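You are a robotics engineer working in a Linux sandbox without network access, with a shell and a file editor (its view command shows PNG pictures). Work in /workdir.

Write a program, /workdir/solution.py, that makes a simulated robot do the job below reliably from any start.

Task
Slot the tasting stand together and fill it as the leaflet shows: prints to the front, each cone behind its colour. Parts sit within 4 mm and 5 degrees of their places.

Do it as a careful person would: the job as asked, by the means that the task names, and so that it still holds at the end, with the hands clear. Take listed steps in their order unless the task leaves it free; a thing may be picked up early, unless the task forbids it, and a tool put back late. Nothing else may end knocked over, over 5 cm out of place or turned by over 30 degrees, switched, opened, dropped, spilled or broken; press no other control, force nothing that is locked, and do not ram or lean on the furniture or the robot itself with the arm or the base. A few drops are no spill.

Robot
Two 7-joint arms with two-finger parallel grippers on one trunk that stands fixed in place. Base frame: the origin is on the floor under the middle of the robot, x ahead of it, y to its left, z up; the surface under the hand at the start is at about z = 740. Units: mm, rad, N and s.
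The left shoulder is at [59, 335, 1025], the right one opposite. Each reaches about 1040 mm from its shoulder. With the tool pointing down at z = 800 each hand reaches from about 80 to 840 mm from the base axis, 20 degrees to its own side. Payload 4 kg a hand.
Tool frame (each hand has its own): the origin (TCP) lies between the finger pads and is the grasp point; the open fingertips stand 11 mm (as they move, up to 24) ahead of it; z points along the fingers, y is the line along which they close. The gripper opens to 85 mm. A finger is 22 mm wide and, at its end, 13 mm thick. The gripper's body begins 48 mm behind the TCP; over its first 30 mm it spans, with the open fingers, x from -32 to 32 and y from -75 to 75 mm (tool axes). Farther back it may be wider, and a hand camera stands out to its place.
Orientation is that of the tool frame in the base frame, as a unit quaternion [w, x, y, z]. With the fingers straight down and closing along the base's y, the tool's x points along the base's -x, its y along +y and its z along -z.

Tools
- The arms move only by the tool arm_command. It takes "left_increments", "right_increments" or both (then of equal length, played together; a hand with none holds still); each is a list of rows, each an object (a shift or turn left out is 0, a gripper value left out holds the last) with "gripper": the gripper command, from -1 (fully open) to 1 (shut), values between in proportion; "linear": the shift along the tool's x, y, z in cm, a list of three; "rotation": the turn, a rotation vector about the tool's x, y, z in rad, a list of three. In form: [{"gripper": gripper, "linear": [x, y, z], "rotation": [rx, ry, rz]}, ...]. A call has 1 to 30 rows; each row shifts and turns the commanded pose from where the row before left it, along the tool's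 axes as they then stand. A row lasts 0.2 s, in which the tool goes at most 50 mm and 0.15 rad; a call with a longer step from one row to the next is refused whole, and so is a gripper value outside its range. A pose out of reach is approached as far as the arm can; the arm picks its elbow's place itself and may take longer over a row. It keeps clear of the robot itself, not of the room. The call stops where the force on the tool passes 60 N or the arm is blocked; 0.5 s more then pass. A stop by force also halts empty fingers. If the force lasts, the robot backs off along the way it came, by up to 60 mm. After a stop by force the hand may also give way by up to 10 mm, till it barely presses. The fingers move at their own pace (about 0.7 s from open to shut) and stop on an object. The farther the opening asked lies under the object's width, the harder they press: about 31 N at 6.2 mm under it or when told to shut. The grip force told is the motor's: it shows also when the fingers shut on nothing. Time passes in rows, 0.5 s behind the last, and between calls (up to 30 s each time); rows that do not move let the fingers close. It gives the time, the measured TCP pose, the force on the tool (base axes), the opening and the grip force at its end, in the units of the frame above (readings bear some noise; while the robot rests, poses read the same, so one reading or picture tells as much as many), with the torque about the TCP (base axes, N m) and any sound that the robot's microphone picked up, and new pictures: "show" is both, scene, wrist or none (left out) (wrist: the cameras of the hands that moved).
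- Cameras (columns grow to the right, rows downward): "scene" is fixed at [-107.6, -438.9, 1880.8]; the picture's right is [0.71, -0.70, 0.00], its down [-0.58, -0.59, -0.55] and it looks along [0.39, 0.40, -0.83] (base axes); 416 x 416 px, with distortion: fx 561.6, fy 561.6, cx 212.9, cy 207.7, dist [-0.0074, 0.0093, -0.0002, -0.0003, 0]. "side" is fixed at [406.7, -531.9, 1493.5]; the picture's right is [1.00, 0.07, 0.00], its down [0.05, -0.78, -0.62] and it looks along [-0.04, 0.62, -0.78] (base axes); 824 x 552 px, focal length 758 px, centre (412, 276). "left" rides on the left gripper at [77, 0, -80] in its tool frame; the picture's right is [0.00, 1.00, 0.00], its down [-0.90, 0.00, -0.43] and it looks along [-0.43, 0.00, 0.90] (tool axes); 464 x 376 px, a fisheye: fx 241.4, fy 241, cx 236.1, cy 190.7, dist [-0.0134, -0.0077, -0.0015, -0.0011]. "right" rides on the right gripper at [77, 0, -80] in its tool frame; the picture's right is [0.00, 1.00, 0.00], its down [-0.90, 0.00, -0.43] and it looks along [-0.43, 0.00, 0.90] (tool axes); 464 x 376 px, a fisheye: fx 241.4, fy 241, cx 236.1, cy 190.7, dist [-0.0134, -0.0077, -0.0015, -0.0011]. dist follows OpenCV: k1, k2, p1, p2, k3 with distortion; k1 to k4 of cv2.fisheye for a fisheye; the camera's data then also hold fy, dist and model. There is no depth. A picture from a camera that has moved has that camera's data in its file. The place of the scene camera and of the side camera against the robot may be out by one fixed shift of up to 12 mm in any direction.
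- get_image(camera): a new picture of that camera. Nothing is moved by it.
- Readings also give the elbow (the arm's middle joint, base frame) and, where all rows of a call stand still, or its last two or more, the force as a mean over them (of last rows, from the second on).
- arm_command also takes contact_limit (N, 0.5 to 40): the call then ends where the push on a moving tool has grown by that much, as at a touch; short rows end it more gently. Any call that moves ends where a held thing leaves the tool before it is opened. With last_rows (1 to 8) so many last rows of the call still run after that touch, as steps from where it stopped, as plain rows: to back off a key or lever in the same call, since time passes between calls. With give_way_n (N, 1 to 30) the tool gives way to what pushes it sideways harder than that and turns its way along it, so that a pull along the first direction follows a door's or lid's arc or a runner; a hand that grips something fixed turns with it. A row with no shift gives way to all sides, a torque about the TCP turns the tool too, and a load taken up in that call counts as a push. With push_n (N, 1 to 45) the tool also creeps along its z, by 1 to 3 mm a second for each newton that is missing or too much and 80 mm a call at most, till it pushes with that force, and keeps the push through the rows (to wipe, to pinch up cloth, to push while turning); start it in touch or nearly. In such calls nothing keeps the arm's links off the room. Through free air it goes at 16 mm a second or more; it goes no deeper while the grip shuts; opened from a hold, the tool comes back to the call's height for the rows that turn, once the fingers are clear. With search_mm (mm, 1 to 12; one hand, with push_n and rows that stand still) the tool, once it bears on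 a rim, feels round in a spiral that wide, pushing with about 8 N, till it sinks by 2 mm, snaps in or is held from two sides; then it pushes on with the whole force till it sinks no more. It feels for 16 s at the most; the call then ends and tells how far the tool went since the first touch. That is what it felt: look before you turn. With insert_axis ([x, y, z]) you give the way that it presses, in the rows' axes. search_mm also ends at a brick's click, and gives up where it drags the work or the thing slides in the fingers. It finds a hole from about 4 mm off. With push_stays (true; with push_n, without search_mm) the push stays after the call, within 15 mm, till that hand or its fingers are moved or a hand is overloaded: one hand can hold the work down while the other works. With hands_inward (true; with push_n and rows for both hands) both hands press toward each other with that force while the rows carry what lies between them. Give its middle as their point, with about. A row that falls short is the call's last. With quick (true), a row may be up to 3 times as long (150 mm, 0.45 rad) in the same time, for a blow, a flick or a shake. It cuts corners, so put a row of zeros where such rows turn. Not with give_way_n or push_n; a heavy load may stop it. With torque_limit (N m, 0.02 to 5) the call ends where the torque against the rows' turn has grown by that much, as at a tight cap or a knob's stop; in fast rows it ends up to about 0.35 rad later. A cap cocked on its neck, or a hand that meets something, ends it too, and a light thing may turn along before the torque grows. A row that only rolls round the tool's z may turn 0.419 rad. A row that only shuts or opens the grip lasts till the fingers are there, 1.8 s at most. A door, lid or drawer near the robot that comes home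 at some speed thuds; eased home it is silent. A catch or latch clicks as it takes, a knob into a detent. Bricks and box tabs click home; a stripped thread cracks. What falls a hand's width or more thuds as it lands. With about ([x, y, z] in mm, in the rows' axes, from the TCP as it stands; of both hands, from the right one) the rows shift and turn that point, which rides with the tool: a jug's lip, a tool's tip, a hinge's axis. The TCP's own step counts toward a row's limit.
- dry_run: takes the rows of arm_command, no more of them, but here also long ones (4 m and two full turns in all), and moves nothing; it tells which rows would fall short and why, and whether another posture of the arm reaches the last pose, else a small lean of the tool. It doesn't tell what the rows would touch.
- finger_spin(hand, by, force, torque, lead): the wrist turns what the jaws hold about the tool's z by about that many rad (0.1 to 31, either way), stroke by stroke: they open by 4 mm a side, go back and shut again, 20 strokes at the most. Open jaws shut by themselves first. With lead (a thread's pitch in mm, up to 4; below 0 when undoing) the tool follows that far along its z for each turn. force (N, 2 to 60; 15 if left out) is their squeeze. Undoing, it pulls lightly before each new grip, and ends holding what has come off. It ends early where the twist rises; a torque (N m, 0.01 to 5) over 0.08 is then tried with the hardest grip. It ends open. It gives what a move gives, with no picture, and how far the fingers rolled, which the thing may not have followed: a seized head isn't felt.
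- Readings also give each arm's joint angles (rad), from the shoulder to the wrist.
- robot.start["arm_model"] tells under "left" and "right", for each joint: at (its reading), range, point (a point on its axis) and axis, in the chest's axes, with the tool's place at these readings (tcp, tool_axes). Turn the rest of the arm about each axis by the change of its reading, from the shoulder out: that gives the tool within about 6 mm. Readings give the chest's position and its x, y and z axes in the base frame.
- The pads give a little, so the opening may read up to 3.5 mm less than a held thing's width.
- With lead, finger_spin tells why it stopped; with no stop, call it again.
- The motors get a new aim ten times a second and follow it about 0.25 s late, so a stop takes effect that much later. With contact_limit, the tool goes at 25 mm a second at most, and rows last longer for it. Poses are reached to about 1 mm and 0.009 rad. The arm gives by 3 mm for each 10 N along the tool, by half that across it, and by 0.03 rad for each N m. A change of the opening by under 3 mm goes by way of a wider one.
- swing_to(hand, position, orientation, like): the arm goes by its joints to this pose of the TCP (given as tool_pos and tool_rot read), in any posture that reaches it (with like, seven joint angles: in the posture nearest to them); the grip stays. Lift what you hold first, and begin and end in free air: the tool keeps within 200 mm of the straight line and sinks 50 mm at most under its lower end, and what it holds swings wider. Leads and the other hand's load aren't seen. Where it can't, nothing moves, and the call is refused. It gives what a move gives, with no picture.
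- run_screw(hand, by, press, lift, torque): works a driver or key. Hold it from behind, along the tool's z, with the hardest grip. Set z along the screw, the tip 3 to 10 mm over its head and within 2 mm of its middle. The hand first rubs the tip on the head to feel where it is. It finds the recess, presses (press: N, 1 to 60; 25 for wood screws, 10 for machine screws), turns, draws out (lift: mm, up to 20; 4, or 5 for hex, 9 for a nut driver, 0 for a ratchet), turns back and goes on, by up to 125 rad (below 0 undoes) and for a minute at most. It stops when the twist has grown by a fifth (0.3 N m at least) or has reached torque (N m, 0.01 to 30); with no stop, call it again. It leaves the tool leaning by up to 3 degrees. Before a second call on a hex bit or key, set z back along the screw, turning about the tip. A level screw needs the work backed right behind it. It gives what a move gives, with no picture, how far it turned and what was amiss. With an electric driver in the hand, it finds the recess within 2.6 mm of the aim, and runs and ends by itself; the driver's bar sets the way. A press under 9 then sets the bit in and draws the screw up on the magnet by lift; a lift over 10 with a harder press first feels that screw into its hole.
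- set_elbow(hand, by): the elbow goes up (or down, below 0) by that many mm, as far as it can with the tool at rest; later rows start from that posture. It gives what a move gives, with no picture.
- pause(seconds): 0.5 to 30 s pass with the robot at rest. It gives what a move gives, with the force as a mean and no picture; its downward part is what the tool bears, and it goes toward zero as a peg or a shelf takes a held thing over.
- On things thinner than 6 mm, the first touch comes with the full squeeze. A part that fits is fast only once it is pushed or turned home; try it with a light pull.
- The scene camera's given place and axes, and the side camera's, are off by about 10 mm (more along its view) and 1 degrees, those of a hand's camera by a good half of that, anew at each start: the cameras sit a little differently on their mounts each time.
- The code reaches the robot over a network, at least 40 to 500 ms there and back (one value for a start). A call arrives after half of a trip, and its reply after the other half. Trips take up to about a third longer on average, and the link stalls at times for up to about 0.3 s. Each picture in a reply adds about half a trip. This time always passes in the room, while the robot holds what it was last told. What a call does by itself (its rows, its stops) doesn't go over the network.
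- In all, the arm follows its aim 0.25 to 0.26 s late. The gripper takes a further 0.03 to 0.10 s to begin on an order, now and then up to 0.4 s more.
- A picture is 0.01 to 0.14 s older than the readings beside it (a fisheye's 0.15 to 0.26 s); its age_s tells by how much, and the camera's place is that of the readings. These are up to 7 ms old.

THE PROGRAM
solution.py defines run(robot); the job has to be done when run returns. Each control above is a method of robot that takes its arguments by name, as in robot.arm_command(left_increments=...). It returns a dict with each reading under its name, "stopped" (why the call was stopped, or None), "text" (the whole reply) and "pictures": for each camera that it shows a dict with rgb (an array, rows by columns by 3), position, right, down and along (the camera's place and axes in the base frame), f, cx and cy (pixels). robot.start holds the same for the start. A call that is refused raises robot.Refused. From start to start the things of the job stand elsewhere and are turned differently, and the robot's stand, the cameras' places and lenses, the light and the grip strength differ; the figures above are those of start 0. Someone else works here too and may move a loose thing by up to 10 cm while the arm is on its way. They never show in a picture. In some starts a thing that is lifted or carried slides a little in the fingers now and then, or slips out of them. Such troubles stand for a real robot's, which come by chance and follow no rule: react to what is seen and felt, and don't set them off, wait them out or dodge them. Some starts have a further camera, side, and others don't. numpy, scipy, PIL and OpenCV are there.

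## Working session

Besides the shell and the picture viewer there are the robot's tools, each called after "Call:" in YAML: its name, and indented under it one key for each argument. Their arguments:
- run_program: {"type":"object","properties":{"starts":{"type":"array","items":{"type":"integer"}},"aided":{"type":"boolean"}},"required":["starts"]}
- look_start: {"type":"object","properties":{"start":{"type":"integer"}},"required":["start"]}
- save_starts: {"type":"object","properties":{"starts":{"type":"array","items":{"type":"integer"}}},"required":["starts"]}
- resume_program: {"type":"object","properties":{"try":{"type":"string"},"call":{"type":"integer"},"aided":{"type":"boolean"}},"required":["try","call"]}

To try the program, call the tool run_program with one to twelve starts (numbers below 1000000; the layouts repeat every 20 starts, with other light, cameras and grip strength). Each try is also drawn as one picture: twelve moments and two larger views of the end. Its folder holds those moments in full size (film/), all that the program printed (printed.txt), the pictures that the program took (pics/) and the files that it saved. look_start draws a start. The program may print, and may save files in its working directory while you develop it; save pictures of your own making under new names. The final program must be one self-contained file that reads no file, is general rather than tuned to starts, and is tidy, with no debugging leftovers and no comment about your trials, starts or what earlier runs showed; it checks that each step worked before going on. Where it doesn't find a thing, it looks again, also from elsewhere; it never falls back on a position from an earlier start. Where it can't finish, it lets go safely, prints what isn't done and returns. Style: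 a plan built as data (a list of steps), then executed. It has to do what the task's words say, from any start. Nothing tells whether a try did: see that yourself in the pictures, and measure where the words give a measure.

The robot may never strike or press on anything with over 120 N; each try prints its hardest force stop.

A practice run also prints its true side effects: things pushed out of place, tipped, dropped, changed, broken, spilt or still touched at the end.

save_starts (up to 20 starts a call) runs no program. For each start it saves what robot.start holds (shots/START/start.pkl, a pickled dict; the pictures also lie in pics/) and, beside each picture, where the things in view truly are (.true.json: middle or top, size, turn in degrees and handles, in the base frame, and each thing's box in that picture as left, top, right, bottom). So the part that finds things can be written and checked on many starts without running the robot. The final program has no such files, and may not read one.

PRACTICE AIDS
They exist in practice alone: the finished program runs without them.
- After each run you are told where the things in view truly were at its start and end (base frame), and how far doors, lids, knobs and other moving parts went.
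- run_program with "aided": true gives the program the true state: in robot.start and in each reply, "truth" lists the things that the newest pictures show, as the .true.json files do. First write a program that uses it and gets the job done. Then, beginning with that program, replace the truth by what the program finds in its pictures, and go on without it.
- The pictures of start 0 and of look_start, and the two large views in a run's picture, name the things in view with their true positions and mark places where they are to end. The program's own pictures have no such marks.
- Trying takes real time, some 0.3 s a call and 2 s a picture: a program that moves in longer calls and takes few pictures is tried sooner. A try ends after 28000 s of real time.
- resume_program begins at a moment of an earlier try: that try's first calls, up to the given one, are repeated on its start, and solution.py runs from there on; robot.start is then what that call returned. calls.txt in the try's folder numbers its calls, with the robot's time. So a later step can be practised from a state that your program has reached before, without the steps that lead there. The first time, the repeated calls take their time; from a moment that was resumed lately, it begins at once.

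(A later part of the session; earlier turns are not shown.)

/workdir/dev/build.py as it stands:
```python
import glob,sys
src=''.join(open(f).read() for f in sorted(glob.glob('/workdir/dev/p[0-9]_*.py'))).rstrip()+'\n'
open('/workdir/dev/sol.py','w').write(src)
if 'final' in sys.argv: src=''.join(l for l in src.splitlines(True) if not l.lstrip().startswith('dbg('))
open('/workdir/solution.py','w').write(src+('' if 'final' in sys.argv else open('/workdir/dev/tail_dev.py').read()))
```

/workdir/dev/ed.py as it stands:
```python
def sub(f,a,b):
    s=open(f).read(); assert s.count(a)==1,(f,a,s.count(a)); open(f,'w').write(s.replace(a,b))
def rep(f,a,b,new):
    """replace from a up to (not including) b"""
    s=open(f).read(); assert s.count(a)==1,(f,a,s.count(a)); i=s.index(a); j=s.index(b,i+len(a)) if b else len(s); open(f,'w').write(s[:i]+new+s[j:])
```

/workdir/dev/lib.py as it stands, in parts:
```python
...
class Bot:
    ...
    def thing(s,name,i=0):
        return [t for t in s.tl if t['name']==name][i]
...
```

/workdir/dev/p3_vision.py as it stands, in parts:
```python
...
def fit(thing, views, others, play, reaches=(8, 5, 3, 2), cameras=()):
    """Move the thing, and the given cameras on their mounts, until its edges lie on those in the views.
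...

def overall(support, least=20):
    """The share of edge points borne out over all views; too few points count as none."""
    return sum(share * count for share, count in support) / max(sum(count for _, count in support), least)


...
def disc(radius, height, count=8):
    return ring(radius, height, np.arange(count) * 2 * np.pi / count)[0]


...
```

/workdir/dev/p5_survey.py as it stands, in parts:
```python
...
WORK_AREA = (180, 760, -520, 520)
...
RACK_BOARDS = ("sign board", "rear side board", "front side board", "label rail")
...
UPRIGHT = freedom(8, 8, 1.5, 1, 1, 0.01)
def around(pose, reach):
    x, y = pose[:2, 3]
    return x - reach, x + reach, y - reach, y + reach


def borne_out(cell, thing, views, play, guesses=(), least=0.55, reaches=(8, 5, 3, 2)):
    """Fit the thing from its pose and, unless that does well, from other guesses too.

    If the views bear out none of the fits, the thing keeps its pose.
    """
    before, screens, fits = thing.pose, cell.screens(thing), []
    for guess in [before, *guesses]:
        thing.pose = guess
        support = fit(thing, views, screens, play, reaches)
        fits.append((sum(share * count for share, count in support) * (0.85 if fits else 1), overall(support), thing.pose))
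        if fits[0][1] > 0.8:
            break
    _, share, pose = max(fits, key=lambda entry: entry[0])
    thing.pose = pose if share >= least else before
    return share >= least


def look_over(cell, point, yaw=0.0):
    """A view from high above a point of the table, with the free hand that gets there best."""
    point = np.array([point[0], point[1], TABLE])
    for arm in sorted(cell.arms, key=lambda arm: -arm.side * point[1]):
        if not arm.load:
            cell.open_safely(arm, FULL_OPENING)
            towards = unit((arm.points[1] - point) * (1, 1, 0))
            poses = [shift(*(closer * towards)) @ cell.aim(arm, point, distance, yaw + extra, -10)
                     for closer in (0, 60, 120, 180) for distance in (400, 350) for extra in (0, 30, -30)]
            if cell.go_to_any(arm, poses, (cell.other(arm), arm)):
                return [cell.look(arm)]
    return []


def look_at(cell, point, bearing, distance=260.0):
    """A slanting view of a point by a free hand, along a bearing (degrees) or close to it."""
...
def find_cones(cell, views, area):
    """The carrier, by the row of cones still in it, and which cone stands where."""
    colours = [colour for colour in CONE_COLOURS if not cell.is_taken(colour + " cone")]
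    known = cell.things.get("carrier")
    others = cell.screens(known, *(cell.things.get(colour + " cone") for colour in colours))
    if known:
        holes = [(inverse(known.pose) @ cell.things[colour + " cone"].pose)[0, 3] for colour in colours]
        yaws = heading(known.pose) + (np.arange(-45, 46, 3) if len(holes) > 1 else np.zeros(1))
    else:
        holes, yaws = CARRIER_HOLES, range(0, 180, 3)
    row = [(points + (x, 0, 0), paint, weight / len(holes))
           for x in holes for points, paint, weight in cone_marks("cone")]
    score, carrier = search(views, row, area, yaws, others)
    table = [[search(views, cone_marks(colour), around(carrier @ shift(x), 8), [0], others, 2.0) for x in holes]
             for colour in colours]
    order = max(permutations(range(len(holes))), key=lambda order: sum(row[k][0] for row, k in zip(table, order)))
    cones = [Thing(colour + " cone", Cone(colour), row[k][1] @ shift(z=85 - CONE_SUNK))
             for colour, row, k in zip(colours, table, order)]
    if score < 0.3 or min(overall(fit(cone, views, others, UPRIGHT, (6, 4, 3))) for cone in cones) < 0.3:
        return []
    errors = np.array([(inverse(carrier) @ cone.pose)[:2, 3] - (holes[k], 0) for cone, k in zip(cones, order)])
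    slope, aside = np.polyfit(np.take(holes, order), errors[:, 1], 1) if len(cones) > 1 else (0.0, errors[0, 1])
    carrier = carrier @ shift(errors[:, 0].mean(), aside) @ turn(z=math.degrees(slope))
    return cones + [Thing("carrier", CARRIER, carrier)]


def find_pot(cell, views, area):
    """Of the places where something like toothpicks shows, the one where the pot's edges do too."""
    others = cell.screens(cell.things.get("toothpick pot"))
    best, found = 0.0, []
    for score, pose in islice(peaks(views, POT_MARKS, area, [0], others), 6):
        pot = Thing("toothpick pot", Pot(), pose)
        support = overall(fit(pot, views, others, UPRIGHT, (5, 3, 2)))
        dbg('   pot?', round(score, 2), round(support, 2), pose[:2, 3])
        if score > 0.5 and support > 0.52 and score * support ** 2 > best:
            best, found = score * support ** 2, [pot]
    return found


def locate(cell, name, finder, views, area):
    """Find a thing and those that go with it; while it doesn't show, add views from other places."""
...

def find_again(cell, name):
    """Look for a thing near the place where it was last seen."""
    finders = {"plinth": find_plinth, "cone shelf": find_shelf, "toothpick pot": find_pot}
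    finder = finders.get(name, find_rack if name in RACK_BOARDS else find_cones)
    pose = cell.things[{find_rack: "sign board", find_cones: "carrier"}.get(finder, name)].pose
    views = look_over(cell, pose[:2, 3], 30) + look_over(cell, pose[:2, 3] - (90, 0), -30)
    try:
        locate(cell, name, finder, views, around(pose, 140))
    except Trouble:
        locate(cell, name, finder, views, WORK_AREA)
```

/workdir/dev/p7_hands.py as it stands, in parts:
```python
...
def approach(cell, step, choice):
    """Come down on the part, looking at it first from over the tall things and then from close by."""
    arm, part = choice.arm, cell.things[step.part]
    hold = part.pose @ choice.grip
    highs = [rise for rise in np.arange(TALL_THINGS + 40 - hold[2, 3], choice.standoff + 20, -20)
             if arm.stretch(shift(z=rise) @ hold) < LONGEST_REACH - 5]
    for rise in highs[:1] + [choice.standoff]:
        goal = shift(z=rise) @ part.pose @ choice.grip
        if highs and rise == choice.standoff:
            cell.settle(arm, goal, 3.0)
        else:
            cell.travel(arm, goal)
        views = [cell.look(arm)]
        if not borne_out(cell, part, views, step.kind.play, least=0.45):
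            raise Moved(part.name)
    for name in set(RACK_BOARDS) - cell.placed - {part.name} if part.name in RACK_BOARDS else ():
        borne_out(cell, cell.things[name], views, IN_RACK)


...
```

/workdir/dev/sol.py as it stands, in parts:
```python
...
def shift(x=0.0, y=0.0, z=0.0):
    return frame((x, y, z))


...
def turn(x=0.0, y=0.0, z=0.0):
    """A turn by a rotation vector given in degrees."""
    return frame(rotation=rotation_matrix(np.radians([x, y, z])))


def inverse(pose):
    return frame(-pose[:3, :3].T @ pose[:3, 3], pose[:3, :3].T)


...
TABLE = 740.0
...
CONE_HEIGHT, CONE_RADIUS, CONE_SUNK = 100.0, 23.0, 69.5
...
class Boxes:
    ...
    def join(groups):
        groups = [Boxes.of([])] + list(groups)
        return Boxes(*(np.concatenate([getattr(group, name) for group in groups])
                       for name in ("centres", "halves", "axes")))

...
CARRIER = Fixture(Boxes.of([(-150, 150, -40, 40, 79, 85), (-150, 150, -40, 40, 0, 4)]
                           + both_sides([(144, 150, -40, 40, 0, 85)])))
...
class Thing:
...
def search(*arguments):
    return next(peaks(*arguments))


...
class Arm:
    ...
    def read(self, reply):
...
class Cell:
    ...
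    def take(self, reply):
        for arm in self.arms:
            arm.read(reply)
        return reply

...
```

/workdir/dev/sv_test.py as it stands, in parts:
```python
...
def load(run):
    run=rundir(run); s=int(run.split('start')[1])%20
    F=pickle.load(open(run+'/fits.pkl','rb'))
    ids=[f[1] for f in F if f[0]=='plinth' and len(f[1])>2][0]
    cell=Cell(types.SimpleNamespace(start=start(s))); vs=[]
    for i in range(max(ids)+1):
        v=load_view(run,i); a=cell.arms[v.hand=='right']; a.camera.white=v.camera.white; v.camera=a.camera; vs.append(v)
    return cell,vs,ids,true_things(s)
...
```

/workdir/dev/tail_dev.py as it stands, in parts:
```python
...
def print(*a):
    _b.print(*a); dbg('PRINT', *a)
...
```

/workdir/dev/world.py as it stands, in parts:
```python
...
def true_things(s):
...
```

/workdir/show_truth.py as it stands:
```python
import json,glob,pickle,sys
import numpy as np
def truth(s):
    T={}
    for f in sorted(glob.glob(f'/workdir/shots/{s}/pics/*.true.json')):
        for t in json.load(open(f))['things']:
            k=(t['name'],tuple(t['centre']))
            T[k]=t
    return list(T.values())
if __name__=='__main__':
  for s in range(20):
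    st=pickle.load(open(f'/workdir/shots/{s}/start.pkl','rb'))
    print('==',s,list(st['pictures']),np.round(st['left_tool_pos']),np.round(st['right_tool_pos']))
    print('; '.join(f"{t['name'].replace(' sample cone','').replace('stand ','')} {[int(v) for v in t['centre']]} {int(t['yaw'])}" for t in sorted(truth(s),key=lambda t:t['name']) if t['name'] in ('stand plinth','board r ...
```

View /workdir/v.png

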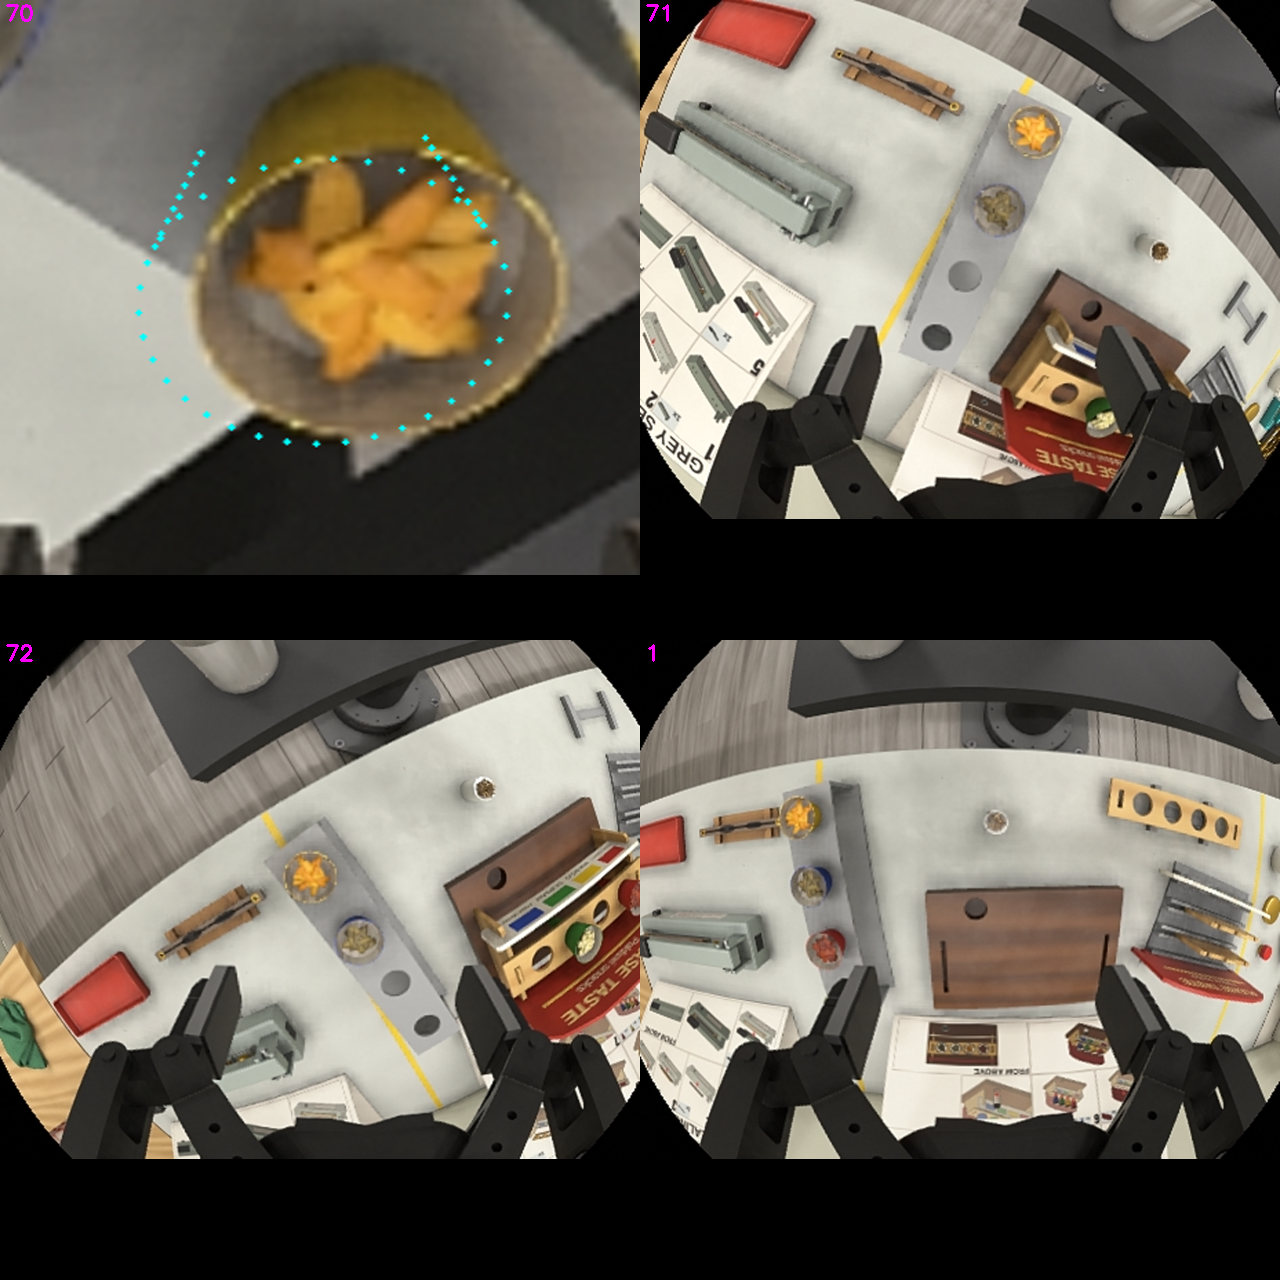

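```bash
cd /workdir; grep -n -B11 -A9 "fingers met something beside the front" runs/015_start36/log.txt | cut -c1-210; grep -n -B8 "fingers met something beside the rear" runs/015_start36/log.txt | cut -c1-210; grep -E "^STEP|choice| off |short" runs/015_start36/log.txt | head -24 | cut -c1-100
```

```text
85-  fit#17 front side board [13] [613.2 311.4 746.1|99.2 t0.1] d [ 0.6  0.3 -0.2 -0.1  0.  -0.1] 0.88/136
86-#40 136s arm_c l 6 {'contact_limit': 6} [613.1, 311.6, 891.7] F [0.3, 0.9, 0.0] T [-0.02, -0.01, -0.02] w 13.9 0.1 q  
87-#41 137s arm_c l 2  [613.2, 311.6, 891.8] F [-0.2, 0.5, 0.0] T [-0.01, -0.02, -0.03] w 13.9 0.0 q  
88-look 14 left [612.8 311.8 891.9|-80.7 t0.2]
89-  fit#18 front side board [14] [613.3 311.4 746.1|99.2 t0.1] d [-0.  -0.1 -0.1 -0.   0.  -0. ] 0.86/136
90-  fit#19 rear side board [14] [653.7 317.6 746.3|-80.8 t0.5] d [-0.1 -1.3 -0.  -0.4 -0.1 -0. ] 0.85/73
91-  fit#20 label rail [14] [571.6 304.8 746.4|-80.7 t0.1] d [-0.7 -0.4  0.   0.1  0.   0. ] 0.93/56
92-  fit#21 sign board [14] [696.4 325.0 746.4|-80.8 t0.1] d [-0.6  0.   0.   0.   0.  -0.1] 0.98/52
93-#42 140s arm_c l 5 {'contact_limit': 6} [612.6, 311.0, 872.1] F [-1.8, 0.3, -0.4] T [-0.03, -0.01, 0.0] w 13.9 0.0 q  
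94-#43 141s arm_c l 3 {'contact_limit': 6} [611.8, 311.3, 872.5] F [-0.5, 0.0, -0.1] T [-0.02, -0.04, -0.04] w 13.9 0.1 q  
95-#44 145s arm_c l 15 {'contact_limit': 5} [614.5, 312.0, 838.9] F [0.6, 0.1, 0.1] T [0.02, 0.0, 0.0] w 13.9 0.1 q [-0.2, 0.8, -0.5, 1.4, 0.4, 1.0, 1.1] stopped in row 14 (left hand): touch
96:TROUBLE Blocked('the fingers met something beside the front side board')
97-#45 148s arm_c l 11 {'contact_limit': 15} [614.2, 312.5, 883.1] F [0.2, 0.0, -0.3] T [-0.01, 0.0, -0.05] w 13.9 0.1 q [-0.2, 0.8, -0.5, 1.3, 0.4, 1.1, 1.1] 
98-#46 151s arm_c r 11 {'contact_limit': 15} [589.1, -67.4, 964.9] F [0.2, 0.6, -0.1] T [0.02, -0.02, 0.0] w 85.1 0.1 q [-0.1, 0.8, -0.8, 1.2, 0.2, 1.1, 1.0] 
99-   choice left 1.5 [ 0.  0. -1.] 56.0
100-#47 153s arm_c l 5  [614.7, 311.5, 922.6] F [0.4, -0.7, 0.5] T [-0.01, 0.03, 0.0] w 13.9 0.1 q  
101-#48 154s arm_c l 2  [614.7, 311.6, 922.5] F [0.3, 0.2, -0.2] T [-0.01, 0.02, -0.02] w 13.9 0.1 q  
102-look 15 left [614.3 311.6 922.4|-80.7 t0.3]
103-  fit#22 front side board [15] [613.3 311.6 746.2|99.1 t0.3] d [ 0.2 -0.   0.2 -0.2  0.  -0. ] 0.91/138
104-#49 156s arm_c l 6 {'contact_limit': 6} [612.5, 311.3, 890.2] F [0.2, 0.4, 0.0] T [-0.01, 0.03, 0.02] w 13.9 0.1 q  
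105-#50 158s arm_c l 2  [612.6, 311.3, 890.5] F [-0.4, 0.9, 0.6] T [0.01, -0.01, 0.04] w 13.9 0.2 q  
274-look 34 left [654.1 318.4 891.8|-80.8 t0.6]
275-  fit#90 rear side board [34] [655.6 318.2 746.3|99.1 t0.6] d [ 0.1  0.   0.  -0.1 -0.  -0. ] 0.72/136
276-  fit#91 label rail [34] [571.5 304.7 746.4|-80.7 t0.3] d [-0.7  0.1 -0.  -0.8  0.   0.2] 0.98/58
277-  fit#92 sign board [34] [696.3 325.1 746.3|-80.8 t0.1] d [-0.2  0.  -0.   0.1 -0.  -0. ] 0.93/46
278-#121 358s arm_c l 3 {'contact_limit': 6} [647.4, 316.9, 892.0] F [0.6, 0.2, 0.4] T [-0.02, -0.02, -0.04] w 13.6 0.0 q  
279-#122 360s arm_c l 5 {'contact_limit': 6} [646.9, 317.0, 871.7] F [1.2, 0.9, 1.1] T [0.03, 0.01, 0.02] w 13.6 0.0 q  
280-#123 361s arm_c l 3 {'contact_limit': 6} [652.6, 318.3, 873.7] F [-1.0, 0.4, 0.0] T [0.01, -0.04, 0.0] w 13.6 0.5 q  
281-#124 362s arm_c l 15 {'contact_limit': 5} [653.5, 318.6, 873.1] F [0.1, 0.8, 0.2] T [0.03, -0.03, -0.01] w 13.6 0.2 q [-0.2, 0.9, -0.5, 1.2, 0.4, 1.2, 1.1] stopped in row 3 (left hand): touch
282:TROUBLE Blocked('the fingers met something beside the rear side board')
STEP front side board
   choice left 1.4 [ 0.  0. -1.] 56.0
   choice left 1.5 [ 0.  0. -1.] 56.0
   off [-1.73 -0.82 19.94 -0.23 -0.28 -0.01]
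   off [ 0.09 -0.37  0.72  0.2  -0.22 -0.4 ]
   short 14.7 [0.29 0.76]
   off [0.03 0.16 0.57 0.47 0.22 0.08]
   short 0.2 [0.14 0.43]
   choice right 1.4 [-0.26  0.   -0.97] 56.0
   off [ 0.5   2.7  19.96 -0.09  0.72  0.17]
   off [ 0.6   0.9   0.37  0.17 -0.33 -0.13]
   short -0.7 [-0.64  0.26]
STEP rear side board
   choice left 1.3 [ 0.  0. -1.] 56.0
   choice left 1.4 [ 0.  0. -1.] 56.0
   off [-1.26  3.45 -2.97  0.52 -0.12 -0.19]
   off [ 0.18  0.59 -1.01  0.75  0.04 -0.09]
   short -0.1 [ 0.1  -0.93]
STEP label rail
   choice left 0.9 [-0.  0. -1.] 48
   off [-0.56 -0.98 22.97 -0.51 -0.25 -0.13]
   off [ 0.76 -0.6  -0.07 -0.15  0.38 -0.17]
   short -0.2 [1.27 0.34]
STEP cone shelf
```

```bash
cd /workdir; sed -n '/STEP toothpick/,$p' runs/015_start39/log.txt | grep -vE "^#|^END" | awk '/fit#/{n++; if(n>3 && n<16) next} /look/{n=0} {print}' | cut -c1-150 | head -40
```

```text
STEP toothpick pot
   choice right 3.1 [-0.26  0.   -0.97] 54
look 84 right [651.2 -196.4 921.3|59.9 t15.4]
  fit#166 toothpick pot [84] [653.2 -191.8 740.4|-120.0 t0.1] d [ 0.2  0.1 -0.3 -0.  -0.2 -0. ] 0.87/68
look 85 right [649.7 -195.1 842.8|59.9 t14.7]
  fit#167 toothpick pot [85] [653.2 -192.1 740.2|-120.0 t0.3] d [ 0.3  0.2 -0.2 -0.2 -0.2 -0. ] 0.85/68
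look 86 right [465.7 -89.9 838.8|0.0 t14.8]
look 87 left [516.2 86.6 950.2|75.0 t39.9]
  fit#168 plinth [86, 87] [536.5 -19.0 740.0|-90.2 t0.0] d [-1.1  0.3 -0.   0.  -0.   0. ] 0.90/30 0.93/67
  fit#169 toothpick pot [86, 87] [469.1 -90.1 790.4|179.9 t0.9] d [ 0.6  0.3 -0.2 -0.4 -0.6  0. ] 0.80/44 0.88/33
   off [ 1.46  1.28 22.92 -0.65 -0.56  0.03]
look 88 right [467.4 -87.9 814.7|0.1 t15.3]
look 89 left [516.2 86.4 950.2|75.0 t39.9]
  fit#170 plinth [88, 89] [536.3 -19.0 740.0|-90.2 t0.0] d [ 0.  -0.1 -0.  -0.  -0.  -0. ] 0.00/2 0.90/58
  fit#171 toothpick pot [88, 89] [473.6 -88.7 765.7|179.7 t2.3] d [-2.3  0.  -0.7 -0.1 -2.2 -0. ] 0.38/8 0.67/18
  fit#172 toothpick pot [88, 89] [469.3 -88.7 766.4|179.7 t7.5] d [-1.9  0.   0.1 -0.  -1.4 -0. ] 0.38/8 0.63/19
  fit#185 toothpick pot [88, 89] [474.7 -88.7 742.6|179.8 t6.2] d [ 0.4 -0.   0.   0.   0.3 -0. ] 0.00/0 1.00/3
  fit#186 toothpick pot [88, 89] [472.4 -88.9 773.3|179.7 t0.8] d [-1.1  0.2 -1.1 -0.2 -0.7 -0. ] 0.50/22 0.35/20
  fit#187 toothpick pot [88, 89] [468.3 -88.8 773.7|179.7 t6.9] d [-1.   0.1 -0.8 -0.1 -0.8 -0. ] 0.50/20 0.30/20
  fit#188 toothpick pot [88, 89] [476.5 -88.8 773.3|179.8 t4.6] d [-1.2  0.1 -1.5 -0.2 -1.4 -0. ] 0.50/24 0.25/20
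TROUBLE Trouble("can't make out the toothpick pot in the hand")
look 90 right [466.4 -88.6 838.9|0.1 t15.3]
look 91 left [472.3 43.7 920.7|90.1 t40.1]
  fit#189 plinth [90, 91] [536.5 -19.6 740.0|-90.3 t0.0] d [ 0.6  0.2 -0.   0.  -0.  -0.1] 0.91/32 0.98/58
  fit#190 toothpick pot [90, 91] [470.4 -89.5 791.4|179.7 t0.5] d [-0.1  0.1  0.7  0.1 -0.3  0. ] 0.81/42 0.43/30
  fit#191 toothpick pot [90, 91] [466.0 -89.4 790.9|179.7 t4.9] d [ 0.4 -0.   0.1 -0.1  1.2  0. ] 0.60/45 0.53/30
  fit#204 toothpick pot [90, 91] [473.5 -89.6 766.3|179.8 t6.1] d [ 0.6  0.1 -0.5 -0.1  0.2  0. ] 0.45/49 0.42/33
  fit#205 toothpick pot [90, 91] [469.3 -89.5 797.5|179.7 t1.6] d [ 1.   0.1 -1.2  0.1  1.7  0. ] 0.37/41 0.52/25
  fit#206 toothpick pot [90, 91] [468.0 -89.5 797.6|179.7 t6.8] d [-1.7  0.  -1.   0.2 -0.7  0. ] 0.52/46 0.47/32
  fit#207 toothpick pot [90, 91] [473.6 -89.4 797.8|179.8 t6.9] d [ 0.6 -0.  -1.   0.1  0.9  0. ] 0.46/37 0.41/29
   off [ 0.11  0.22 23.89  0.2  -0.42 -0.  ]
look 92 right [465.3 -88.2 815.5|0.1 t15.6]
look 93 left [472.4 43.7 920.7|90.1 t40.1]
  fit#208 plinth [92, 93] [536.5 -19.7 740.0|-90.2 t0.0] d [ 0.  0. -0.  0. -0.  0.] 0.94/31 0.93/45
  fit#209 toothpick pot [92, 93] [469.3 -89.1 767.8|179.8 t0.2] d [ 0.2  0.1 -0.1 -0.1 -0.2 -0. ] 0.75/28 0.87/30
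   off [ 1.24 -0.32  0.31  0.03 -0.24 -0.01]
   short 1.3 [0.13 0.48]
look 94 right [466.7 -89.7 848.7|0.1 t15.8]
look 95 left [472.4 43.7 920.7|90.1 t40.1]
  fit#210 plinth [94, 95] [536.6 -20.2 740.0|-90.2 t0.0] d [ 0.6  0.  -0.   0.  -0.  -0. ] 0.97/36 0.92/52
```

```bash
cd /workdir; ls shots | tr '\n' ' '; ls shots/0 shots/0/pics; cat dev/world.py | head -40
```

```text
0 1 10 11 12 13 14 15 16 17 18 19 2 3 4 5 6 7 8 9 shots/0:
pics
start.pkl

shots/0/pics:
000_left.json
000_left.png
000_left.true.json
000_right.json
000_right.png
000_right.true.json
000_scene.json
000_scene.png
000_scene.true.json
000_side.json
000_side.png
000_side.true.json
import sys,pickle,json,glob,types
sys.path.insert(0,'/workdir/dev'); sys.path.insert(0,'/workdir')
from sol import *
from show_truth import truth
def true_things(s):
    T={}
    for t in truth(s): T.setdefault(t['name'],[]).append(t)
    def P(t,z): return shift(t['centre'][0],t['centre'][1],z)@turn(z=t['yaw'])
    out={}
    def add(n,sh,p): out[n]=Thing(n,sh,p)
    pl=P(T['stand plinth'][0],740); add('plinth',PLINTH,pl)
    sg=P(T['sign board'][0],746); add('sign board',SIGN,sg)
    add('rack',RACK,sg@shift(0,-63,-6)); add('rear side board',SIDE,sg@shift(y=-42)); add('front side board',SIDE,sg@shift(y=-84)); add('label rail',make_rail(CONE_COLOURS),sg@shift(y=-126))
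    sh=P(T['cone shelf'][0],754); add('cone shelf',SHELF,sh); add('shelf rest',SHELF_REST,sh@shift(z=-14))
    for c in CONE_COLOURS:
        t=T[c+' sample cone'][0]; add(c+' cone',Cone(c),shift(*t['centre'][:2],755.5))
    add('carrier',CARRIER,P(T['cone carrier'][0],740)@turn(z=90))
    add('toothpick pot',Pot(),shift(*T['toothpick pot'][0]['centre'][:2],740))
    L=[t for t in T.get('leaflet',[]) if abs(t['centre'][1]-pl[1,3])<150]
    if L: add('leaflet',LEAFLET,P(L[0],740)@shift(y=-96.5))
    else: add('leaflet',LEAFLET,shift({16:871,19:796}.get(s,pl[0,3]+240)-96.5,pl[1,3],740)@turn(z=-90))
    return out
def start(s): return pickle.load(open(f'/workdir/shots/{s}/start.pkl','rb'))
```

```bash
cd /workdir; cat > dev/cmp.py <<'EOF'
"""compare what the survey saw (things at the first step) and the pick-up looks with the layout's true start"""
import sys,glob,pickle,re
sys.path.insert(0,'/workdir/dev')
from world import *
for run in sorted(sum((glob.glob('/workdir/runs/%s*'%a) for a in sys.argv[1:]),[])):
    s=int(run.split('start')[-1]); T=true_things(s%20)
    log=open(run+'/log.txt').read()
    m=re.search(r'STEP.*?look (\d+)',log,re.S)
    if not m: print(run,'no step'); continue
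    th=pickle.load(open('%s/views/%03d.pkl'%(run,int(m.group(1))),'rb'))['things']
    print(run.split('/')[-1],' '.join('%s %.0f'%(k.split()[0][:6],np.linalg.norm((th[k]-T[k].pose)[:2,3])) for k in T if k in th and k not in('rack','shelf rest','rear side board','front side board')))
EOF
python3 dev/cmp.py 014 015; grep -B3 -A3 "10.28" runs/015_start36/log.txt | grep -E "fit|off" | cut -c1-140;  grep -E "^STEP|10.28" runs/015_start36/log.txt
```

```text
/workdir/runs/014_start20 no step
014_start21 plinth 1 sign 1 label 2 cone 2 red 0 yellow 1 green 1 blue 0 carrie 0 toothp 1 leafle 38
014_start22 plinth 0 sign 0 label 0 cone 1 red 1 yellow 0 green 1 blue 0 carrie 1 toothp 0 leafle 8
014_start23 plinth 1 sign 0 label 1 cone 0 red 1 yellow 1 green 0 blue 0 carrie 0 toothp 1 leafle 4
014_start24 plinth 1 sign 1 label 2 cone 1 red 1 yellow 1 green 1 blue 1 carrie 1 toothp 1 leafle 10
014_start26 plinth 0 sign 0 label 0 cone 1 red 1 yellow 1 green 0 blue 1 carrie 1 toothp 1 leafle 6
015_start27 plinth 1 sign 1 label 1 cone 2 red 1 yellow 1 green 1 blue 1 carrie 1 toothp 1 leafle 12
015_start28 plinth 0 sign 1 label 1 cone 2 red 1 yellow 1 green 1 blue 1 carrie 1 toothp 2 leafle 8
015_start29 plinth 1 sign 1 label 1 cone 1 red 1 yellow 1 green 0 blue 1 carrie 0 toothp 3 leafle 5
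015_start30 plinth 1 sign 1 label 1 cone 0 red 1 yellow 9 green 0 blue 0 carrie 3 toothp 1 leafle 5
015_start31 plinth 1 sign 1 label 1 cone 1 red 0 yellow 0 green 0 blue 0 carrie 0 toothp 1 leafle 7
015_start32 plinth 1 sign 0 label 1 cone 2 red 1 yellow 1 green 0 blue 1 carrie 0 toothp 1 leafle 39
015_start33 plinth 0 sign 1 label 1 cone 1 red 0 yellow 0 green 1 blue 0 carrie 1 toothp 1 leafle 9
015_start34 plinth 1 sign 1 label 2 cone 1 red 0 yellow 1 green 1 blue 1 carrie 1 toothp 1 leafle 5
015_start35 plinth 1 sign 1 label 1 cone 0 red 1 yellow 1 green 1 blue 1 carrie 1 toothp 0 leafle 3
015_start36 plinth 1 sign 1 label 1 cone 1 red 1 yellow 1 green 1 blue 1 carrie 1 toothp 1 leafle 17
015_start38 plinth 0 sign 1 label 1 cone 1 red 1 yellow 1 green 1 blue 1 carrie 1 toothp 2 leafle 6
015_start39 plinth 1 sign 0 label 0 cone 1 red 0 yellow 0 green 1 blue 0 carrie 0 toothp 1 leafle 2
  fit#174 rear side board [60, 61] [505.9 56.6 749.3|58.4 t0.4] d [ 0.1  0.1  0.  -0.   0.1  0.1] 0.75/8 0.83/81
  fit#175 front side board [60, 61] [701.7 -64.4 748.4|-121.7 t0.1] d [ 0.1  0.   0.   0.1  0.  -0. ] 0.81/52 0.81/81
   off [ 1.16 -2.49 10.28  0.02 -0.13  0.1 ]
STEP front side board
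STEP rear side board
STEP label rail
STEP cone shelf
STEP sign board
   off [ 1.16 -2.49 10.28  0.02 -0.13  0.1 ]
STEP red cone
STEP green cone
STEP yellow cone
STEP blue cone
STEP toothpick pot
```

```bash
cd /workdir; sed -n '/STEP sign/,/STEP red/p' runs/015_start36/log.txt | awk '/fit#/{n++; if(n>2) next} /look/{n=0} {print}' | cut -c1-190 | head -50
```

```text
STEP sign board
   choice left 1.6 [ 0.26 -0.   -0.97] 61
#216 616s arm_c l 2  [604.3, -3.9, 880.6] F [0.4, 0.0, 0.2] T [0.0, 0.01, -0.03] w 23.9 0.0 q  
#217 620s arm_c l 16  [695.3, 328.8, 925.6] F [-0.5, 0.3, -0.5] T [0.03, 0.07, -0.01] w 23.9 0.0 q [-0.3, 0.9, -0.6, 0.9, 0.2, 1.3, 1.4] 
#218 622s arm_c l 2  [695.3, 328.7, 925.7] F [0.1, 0.1, 1.0] T [-0.05, 0.0, 0.0] w 23.9 0.0 q  
look 59 left [695.4 328.9 925.5|-80.8 t14.9]
  fit#154 sign board [59] [696.4 326.2 746.2|-81.1 t0.4] d [-1.2  1.  -0.   0.5 -0.  -0.2] 0.96/113
#219 623s arm_c l 3 {'contact_limit': 6} [694.8, 327.8, 926.7] F [-1.2, 0.8, -0.1] T [0.01, 0.0, 0.02] w 23.9 0.1 q  
#220 625s arm_c l 5 {'contact_limit': 6} [695.6, 327.4, 906.3] F [-0.1, -0.2, -0.3] T [0.01, -0.01, 0.04] w 23.9 0.0 q  
#221 626s arm_c l 3 {'contact_limit': 6} [694.5, 328.7, 907.8] F [0.1, -0.1, 0.5] T [-0.04, 0.0, 0.02] w 23.9 0.0 q  
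#222 628s arm_c l 3 {'contact_limit': 6} [694.5, 328.6, 907.7] F [-0.5, -0.4, 0.1] T [0.04, 0.01, 0.01] w 23.9 0.0 q  
#223 632s arm_c l 17 {'contact_limit': 5} [695.1, 327.5, 866.6] F [-0.2, -0.8, 0.1] T [0.01, 0.01, -0.04] w 23.9 0.0 q [-0.4, 1.0, -0.6, 1.0, 0.2, 1.2, 1.4] 
#224 634s arm_c l 6  [695.2, 328.5, 865.8] F [-0.3, 0.1, 1.0] T [-0.03, 0.08, -0.01] w 5.9 33.1 q  
#225 638s arm_c l 14 {'contact_limit': 12} [695.1, 328.6, 911.3] F [0.6, -0.2, -1.8] T [0.02, -0.01, -0.03] w 5.9 33.0 q [-0.4, 0.9, -0.6, 1.0, 0.2, 1.3, 1.3] 
#226 643s arm_c l 19  [626.5, 37.7, 983.5] F [0.3, -0.5, -1.1] T [0.03, 0.0, -0.01] w 5.9 32.7 q [0.3, 0.7, -0.3, 1.2, 0.2, 1.1, -0.1] 
#227 645s arm_c r 4  [563.0, -77.3, 992.7] F [0.2, 0.4, -0.1] T [-0.02, 0.01, -0.02] w 85.3 0.1 q  
#228 646s arm_c l 2  [626.5, 37.5, 982.8] F [0.4, -0.4, -1.5] T [0.0, -0.02, -0.02] w 5.9 32.3 q  
look 60 left [626.4 37.6 982.8|-31.5 t15.0]
#229 647s arm_c r 2  [562.9, -77.4, 992.8] F [-0.9, 0.1, -0.1] T [-0.02, 0.0, -0.02] w 85.3 0.0 q  
look 61 right [563.2 -77.3 993.0|-120.0 t40.0]
  fit#155 plinth [60, 61] [593.9 -19.7 740.0|-31.8 t0.0] d [-0.1  0.  -0.   0.   0.   0.1] 0.98/55 0.96/55
  fit#156 sign board [60, 61] [630.0 35.7 861.1|-31.6 t0.4] d [ 1.6  0.2 -2.4  0.2 -0.4  0. ] 0.55/67 0.38/112
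   leans [0.18 0.08]
   off [ 1.16 -2.49 10.28  0.02 -0.13  0.1 ]
#230 650s arm_c l 4 {'contact_limit': 6} [628.1, 40.9, 973.2] F [-0.2, 0.3, -1.2] T [-0.01, -0.01, 0.0] w 5.9 33.0 q  
#231 652s arm_c l 3 {'contact_limit': 6} [627.0, 40.2, 973.4] F [-0.5, -1.2, -1.6] T [0.0, -0.02, 0.02] w 5.9 32.1 q  
#232 653s arm_c l 2  [627.0, 40.3, 973.2] F [0.2, -0.3, -1.8] T [0.0, 0.02, 0.0] w 5.9 32.5 q  
look 62 left [626.6 40.4 973.0|-31.6 t15.0]
#233 654s arm_c r 2  [562.9, -77.5, 992.8] F [-0.8, 1.1, -0.1] T [-0.02, 0.0, -0.01] w 85.3 0.1 q  
look 63 right [563.2 -77.4 993.0|-120.0 t40.0]
  fit#176 plinth [62, 63] [593.9 -19.8 740.0|-31.8 t0.0] d [ 0. -0. -0.  0. -0.  0.] 0.77/77 0.98/56
  fit#177 sign board [62, 63] [630.3 38.5 842.9|-31.7 t0.1] d [ 0.3  0.1 -0.  -0.   0.   0.1] 0.83/69 0.95/111
   leans [0.15 0.06]
   off [ 0.1   0.16  0.38  0.03 -0.09  0.09]
#234 662s arm_c l 30 {'contact_limit': 8} [626.0, 41.3, 929.8] F [-0.8, 0.6, -1.8] T [-0.03, -0.08, 0.02] w 5.9 32.7 q [0.3, 0.7, -0.3, 1.3, 0.2, 0.9, -0.1] 
#235 663s arm_c l 4 {'contact_limit': 8} [626.7, 40.9, 929.6] F [-0.6, 1.5, 2.5] T [-0.08, -0.13, 0.01] w 5.9 33.0 q  
   short 0.3 [-0.55  0.76]
#236 665s arm_c l 4  [626.4, 41.1, 929.2] F [-0.7, 0.3, 0.3] T [-0.02, -0.02, -0.01] w 23.9 0.0 q  
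#237 669s arm_c l 13 {'contact_limit': 10} [628.0, 41.5, 980.5] F [-0.3, 0.4, -0.6] T [-0.04, 0.02, 0.03] w 23.9 0.2 q [0.3, 0.7, -0.3, 1.2, 0.2, 1.1, -0.1] 
#238 670s arm_c l 2  [628.0, 41.5, 980.4] F [-0.6, 0.4, -0.4] T [-0.02, 0.01, -0.02] w 23.9 0.1 q  
look 64 left [627.8 41.6 980.3|-31.6 t14.9]
#239 671s arm_c r 2  [562.9, -77.5, 992.8] F [-1.0, -0.5, 1.1] T [-0.01, -0.02, -0.03] w 85.3 0.2 q  
look 65 right [563.2 -77.4 993.0|-120.0 t40.0]
  fit#180 plinth [64, 65] [594.0 -19.7 740.0|-31.8 t0.0] d [ 0.   0.1 -0.   0.   0.   0. ] 0.98/86 0.98/56
  fit#181 sign board [64, 65] [629.6 38.8 799.2|-31.7 t0.2] d [-0.5 -0.1  0.2 -0.2  0.   0.1] 0.97/110 0.99/86
   SEATED sign board True [-0.46  0.18  0.18 -0.24  0.02  0.06]
STEP red cone
```

```bash
cd /workdir/dev; cat sv_test.py; cat > /tmp/e.py <<'EOF'
import sys; sys.path.insert(0,'/workdir/dev')
from ed import *
rep('p5_survey.py','def borne_out(','def look_over(','''def borne_out(cell, thing, views, play, guesses=(), least=0.55, reaches=(8, 5, 3, 2)):
    """Fit the thing from its pose and, unless that does well, from other guesses too.

    If the views bear out none of the fits, the thing keeps its pose.
    """
    before, screens = thing.pose, cell.screens(thing)
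    best, found = 0.0, before
    for guess in [before, *guesses]:
        thing.pose = guess
        support = fit(thing, views, screens, play, reaches)
        score = evidence(support) * (1 if guess is before else 0.85)
        if overall(support) >= least and score > best:
            best, found = score, thing.pose
        if guess is before and overall(support) > 0.8:
            break
    thing.pose = found
    return best > 0


''')
sub('p3_vision.py','''def overall(support, least=20):
    """The share of edge points borne out over all views; too few points count as none."""
    return sum(share * count for share, count in support) / max(sum(count for _, count in support), least)
''','''def evidence(support):
    """How many edge points are borne out over all views."""
    return sum(share * count for share, count in support)


def overall(support):
    """The share of edge points borne out over all views; very few points count for less."""
    return evidence(support) / max(sum(count for _, count in support), 20)
''')
rep('p5_survey.py','''    if score < 0.3 or min(overall(fit(cone''','def find_pot','''    supports = [fit(cone, views, others, UPRIGHT, (8, 6, 4, 3)) for cone in cones]
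    if score < 0.4 or overall(sum(supports, [])) < 0.5:
        return []
    places, weights = np.take(holes, order), np.array([evidence(support) + 1 for support in supports])
    along, across = np.array([(inverse(carrier) @ cone.pose)[:2, 3] for cone in cones]).T
    slope, aside = np.polyfit(places, across, 1, w=weights) if len(cones) > 1 else (0.0, across[0])
    carrier = carrier @ shift(np.average(along - places, weights=weights ** 2), aside) @ turn(z=math.degrees(slope))
    for cone, x in zip(cones, places):
        cone.pose = carrier @ shift(x, 0, 85 - CONE_SUNK)
    return cones + [Thing("carrier", CARRIER, carrier)]


''')
rep('p5_survey.py','def find_again(',None,'''def find_again(cell, name):
    """Look for a thing, from above and from two sides, first near the place where it was last seen."""
    finders = {"plinth": find_plinth, "cone shelf": find_shelf, "toothpick pot": find_pot}
    finder = finders.get(name, find_rack if name in RACK_BOARDS else find_cones)
    pose = cell.things[{find_rack: "rack", find_cones: "carrier"}.get(finder, name)].pose
    point = np.array([*pose[:2, 3], TABLE + 50])
    views = look_over(cell, point) + look_at(cell, point, 60, 320) + look_at(cell, point, -60, 320)
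    try:
        locate(cell, name, finder, views, around(pose, 170))
    except Trouble:
        locate(cell, name, finder, views, WORK_AREA)
''')
sub('p7_hands.py','''        if not borne_out(cell, part, views, step.kind.play, least=0.45):
''','''        guesses = [shift(*offset) @ part.pose for offset in disc(9, 0, 6)]
        if not borne_out(cell, part, views, step.kind.play, guesses, 0.45):
''')
EOF
python3 /tmp/e.py; python3 build.py
```

```text
"""offline survey on recorded views: sv_test.py RUN..."""
from ov import *
from world import true_things,start
import types,sol,os
np.set_printoptions(suppress=True,precision=1,linewidth=200)
sol.dbg=lambda *a:(os.environ.get("V") and print(*a))
def load(run):
    run=rundir(run); s=int(run.split('start')[1])%20
    F=pickle.load(open(run+'/fits.pkl','rb'))
    ids=[f[1] for f in F if f[0]=='plinth' and len(f[1])>2][0]
    cell=Cell(types.SimpleNamespace(start=start(s))); vs=[]
    for i in range(max(ids)+1):
        v=load_view(run,i); a=cell.arms[v.hand=='right']; a.camera.white=v.camera.white; v.camera=a.camera; vs.append(v)
    return cell,vs,ids,true_things(s)
def err(t,T,sym=180):
    d=t.pose[:2,3]-T[t.name].pose[:2,3]; a=(heading(t.pose)-heading(T[t.name].pose)+sym/2)%sym-sym/2
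    return '%s %.0f/%.1f'%(t.name[:6],np.linalg.norm(d),a)
if __name__=='__main__':
  for run in sys.argv[1:]:
    cell,vs,ids,T=load(run); t0=time.process_time()
    if os.environ.get('PERT'):
        rng=np.random.default_rng(int(os.environ['PERT']))
        for a in cell.arms:
            d=from_twist(rng.normal(size=6)*[8,8,12,.005,.005,.005])
            for v in vs:
                if v.camera is a.camera: v.given=v.given@d
    f=find_plinth(cell,vs[:2],WORK_AREA); cell.things={t.name:t for t in f}
    it=iter([v for v in vs if v.id in ids]); cal=[v for v in vs if v.id in ids]
    cell.park=lambda a:1; left=[len(cal)]
    def go(a,p): left[0]-=1; return left[0]>=0
    cell.go_to_any=go; cell.look=lambda a: next(it)
    try: calibrate(cell)
    except Trouble as e: print(run,e); continue
    out=[err(cell.things['plinth'],T,360)]+[str(to_twist(a.camera.offset)[:3]) for a in cell.arms]
    if not os.environ.get('PERT'):
      x,y=far_edge(cell.things['plinth']),cell.things['plinth'].pose[1,3]
      for fd,area in ((find_leaflet,(x,x+200,y-120,y+120)),(find_rack,WORK_AREA),(find_shelf,WORK_AREA),(find_cones,WORK_AREA),(find_pot,WORK_AREA)):
        f=fd(cell,vs,area); cell.things.update((t.name,t) for t in f)
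        out+=[err(t,T,180 if t.name in('cone shelf','carrier') else 360) if 'cone'!=t.name[-4:] and 'pot' not in t.name else err(t,T).split('/')[0] for t in f if t.name not in ('rack','shelf rest') and 'side' not in t.name and 'rail' not in t.name] or ['NO '+fd.__name__]
    print(run,'; '.join(out),'%.0fs'%(time.process_time()-t0),flush=True)
```

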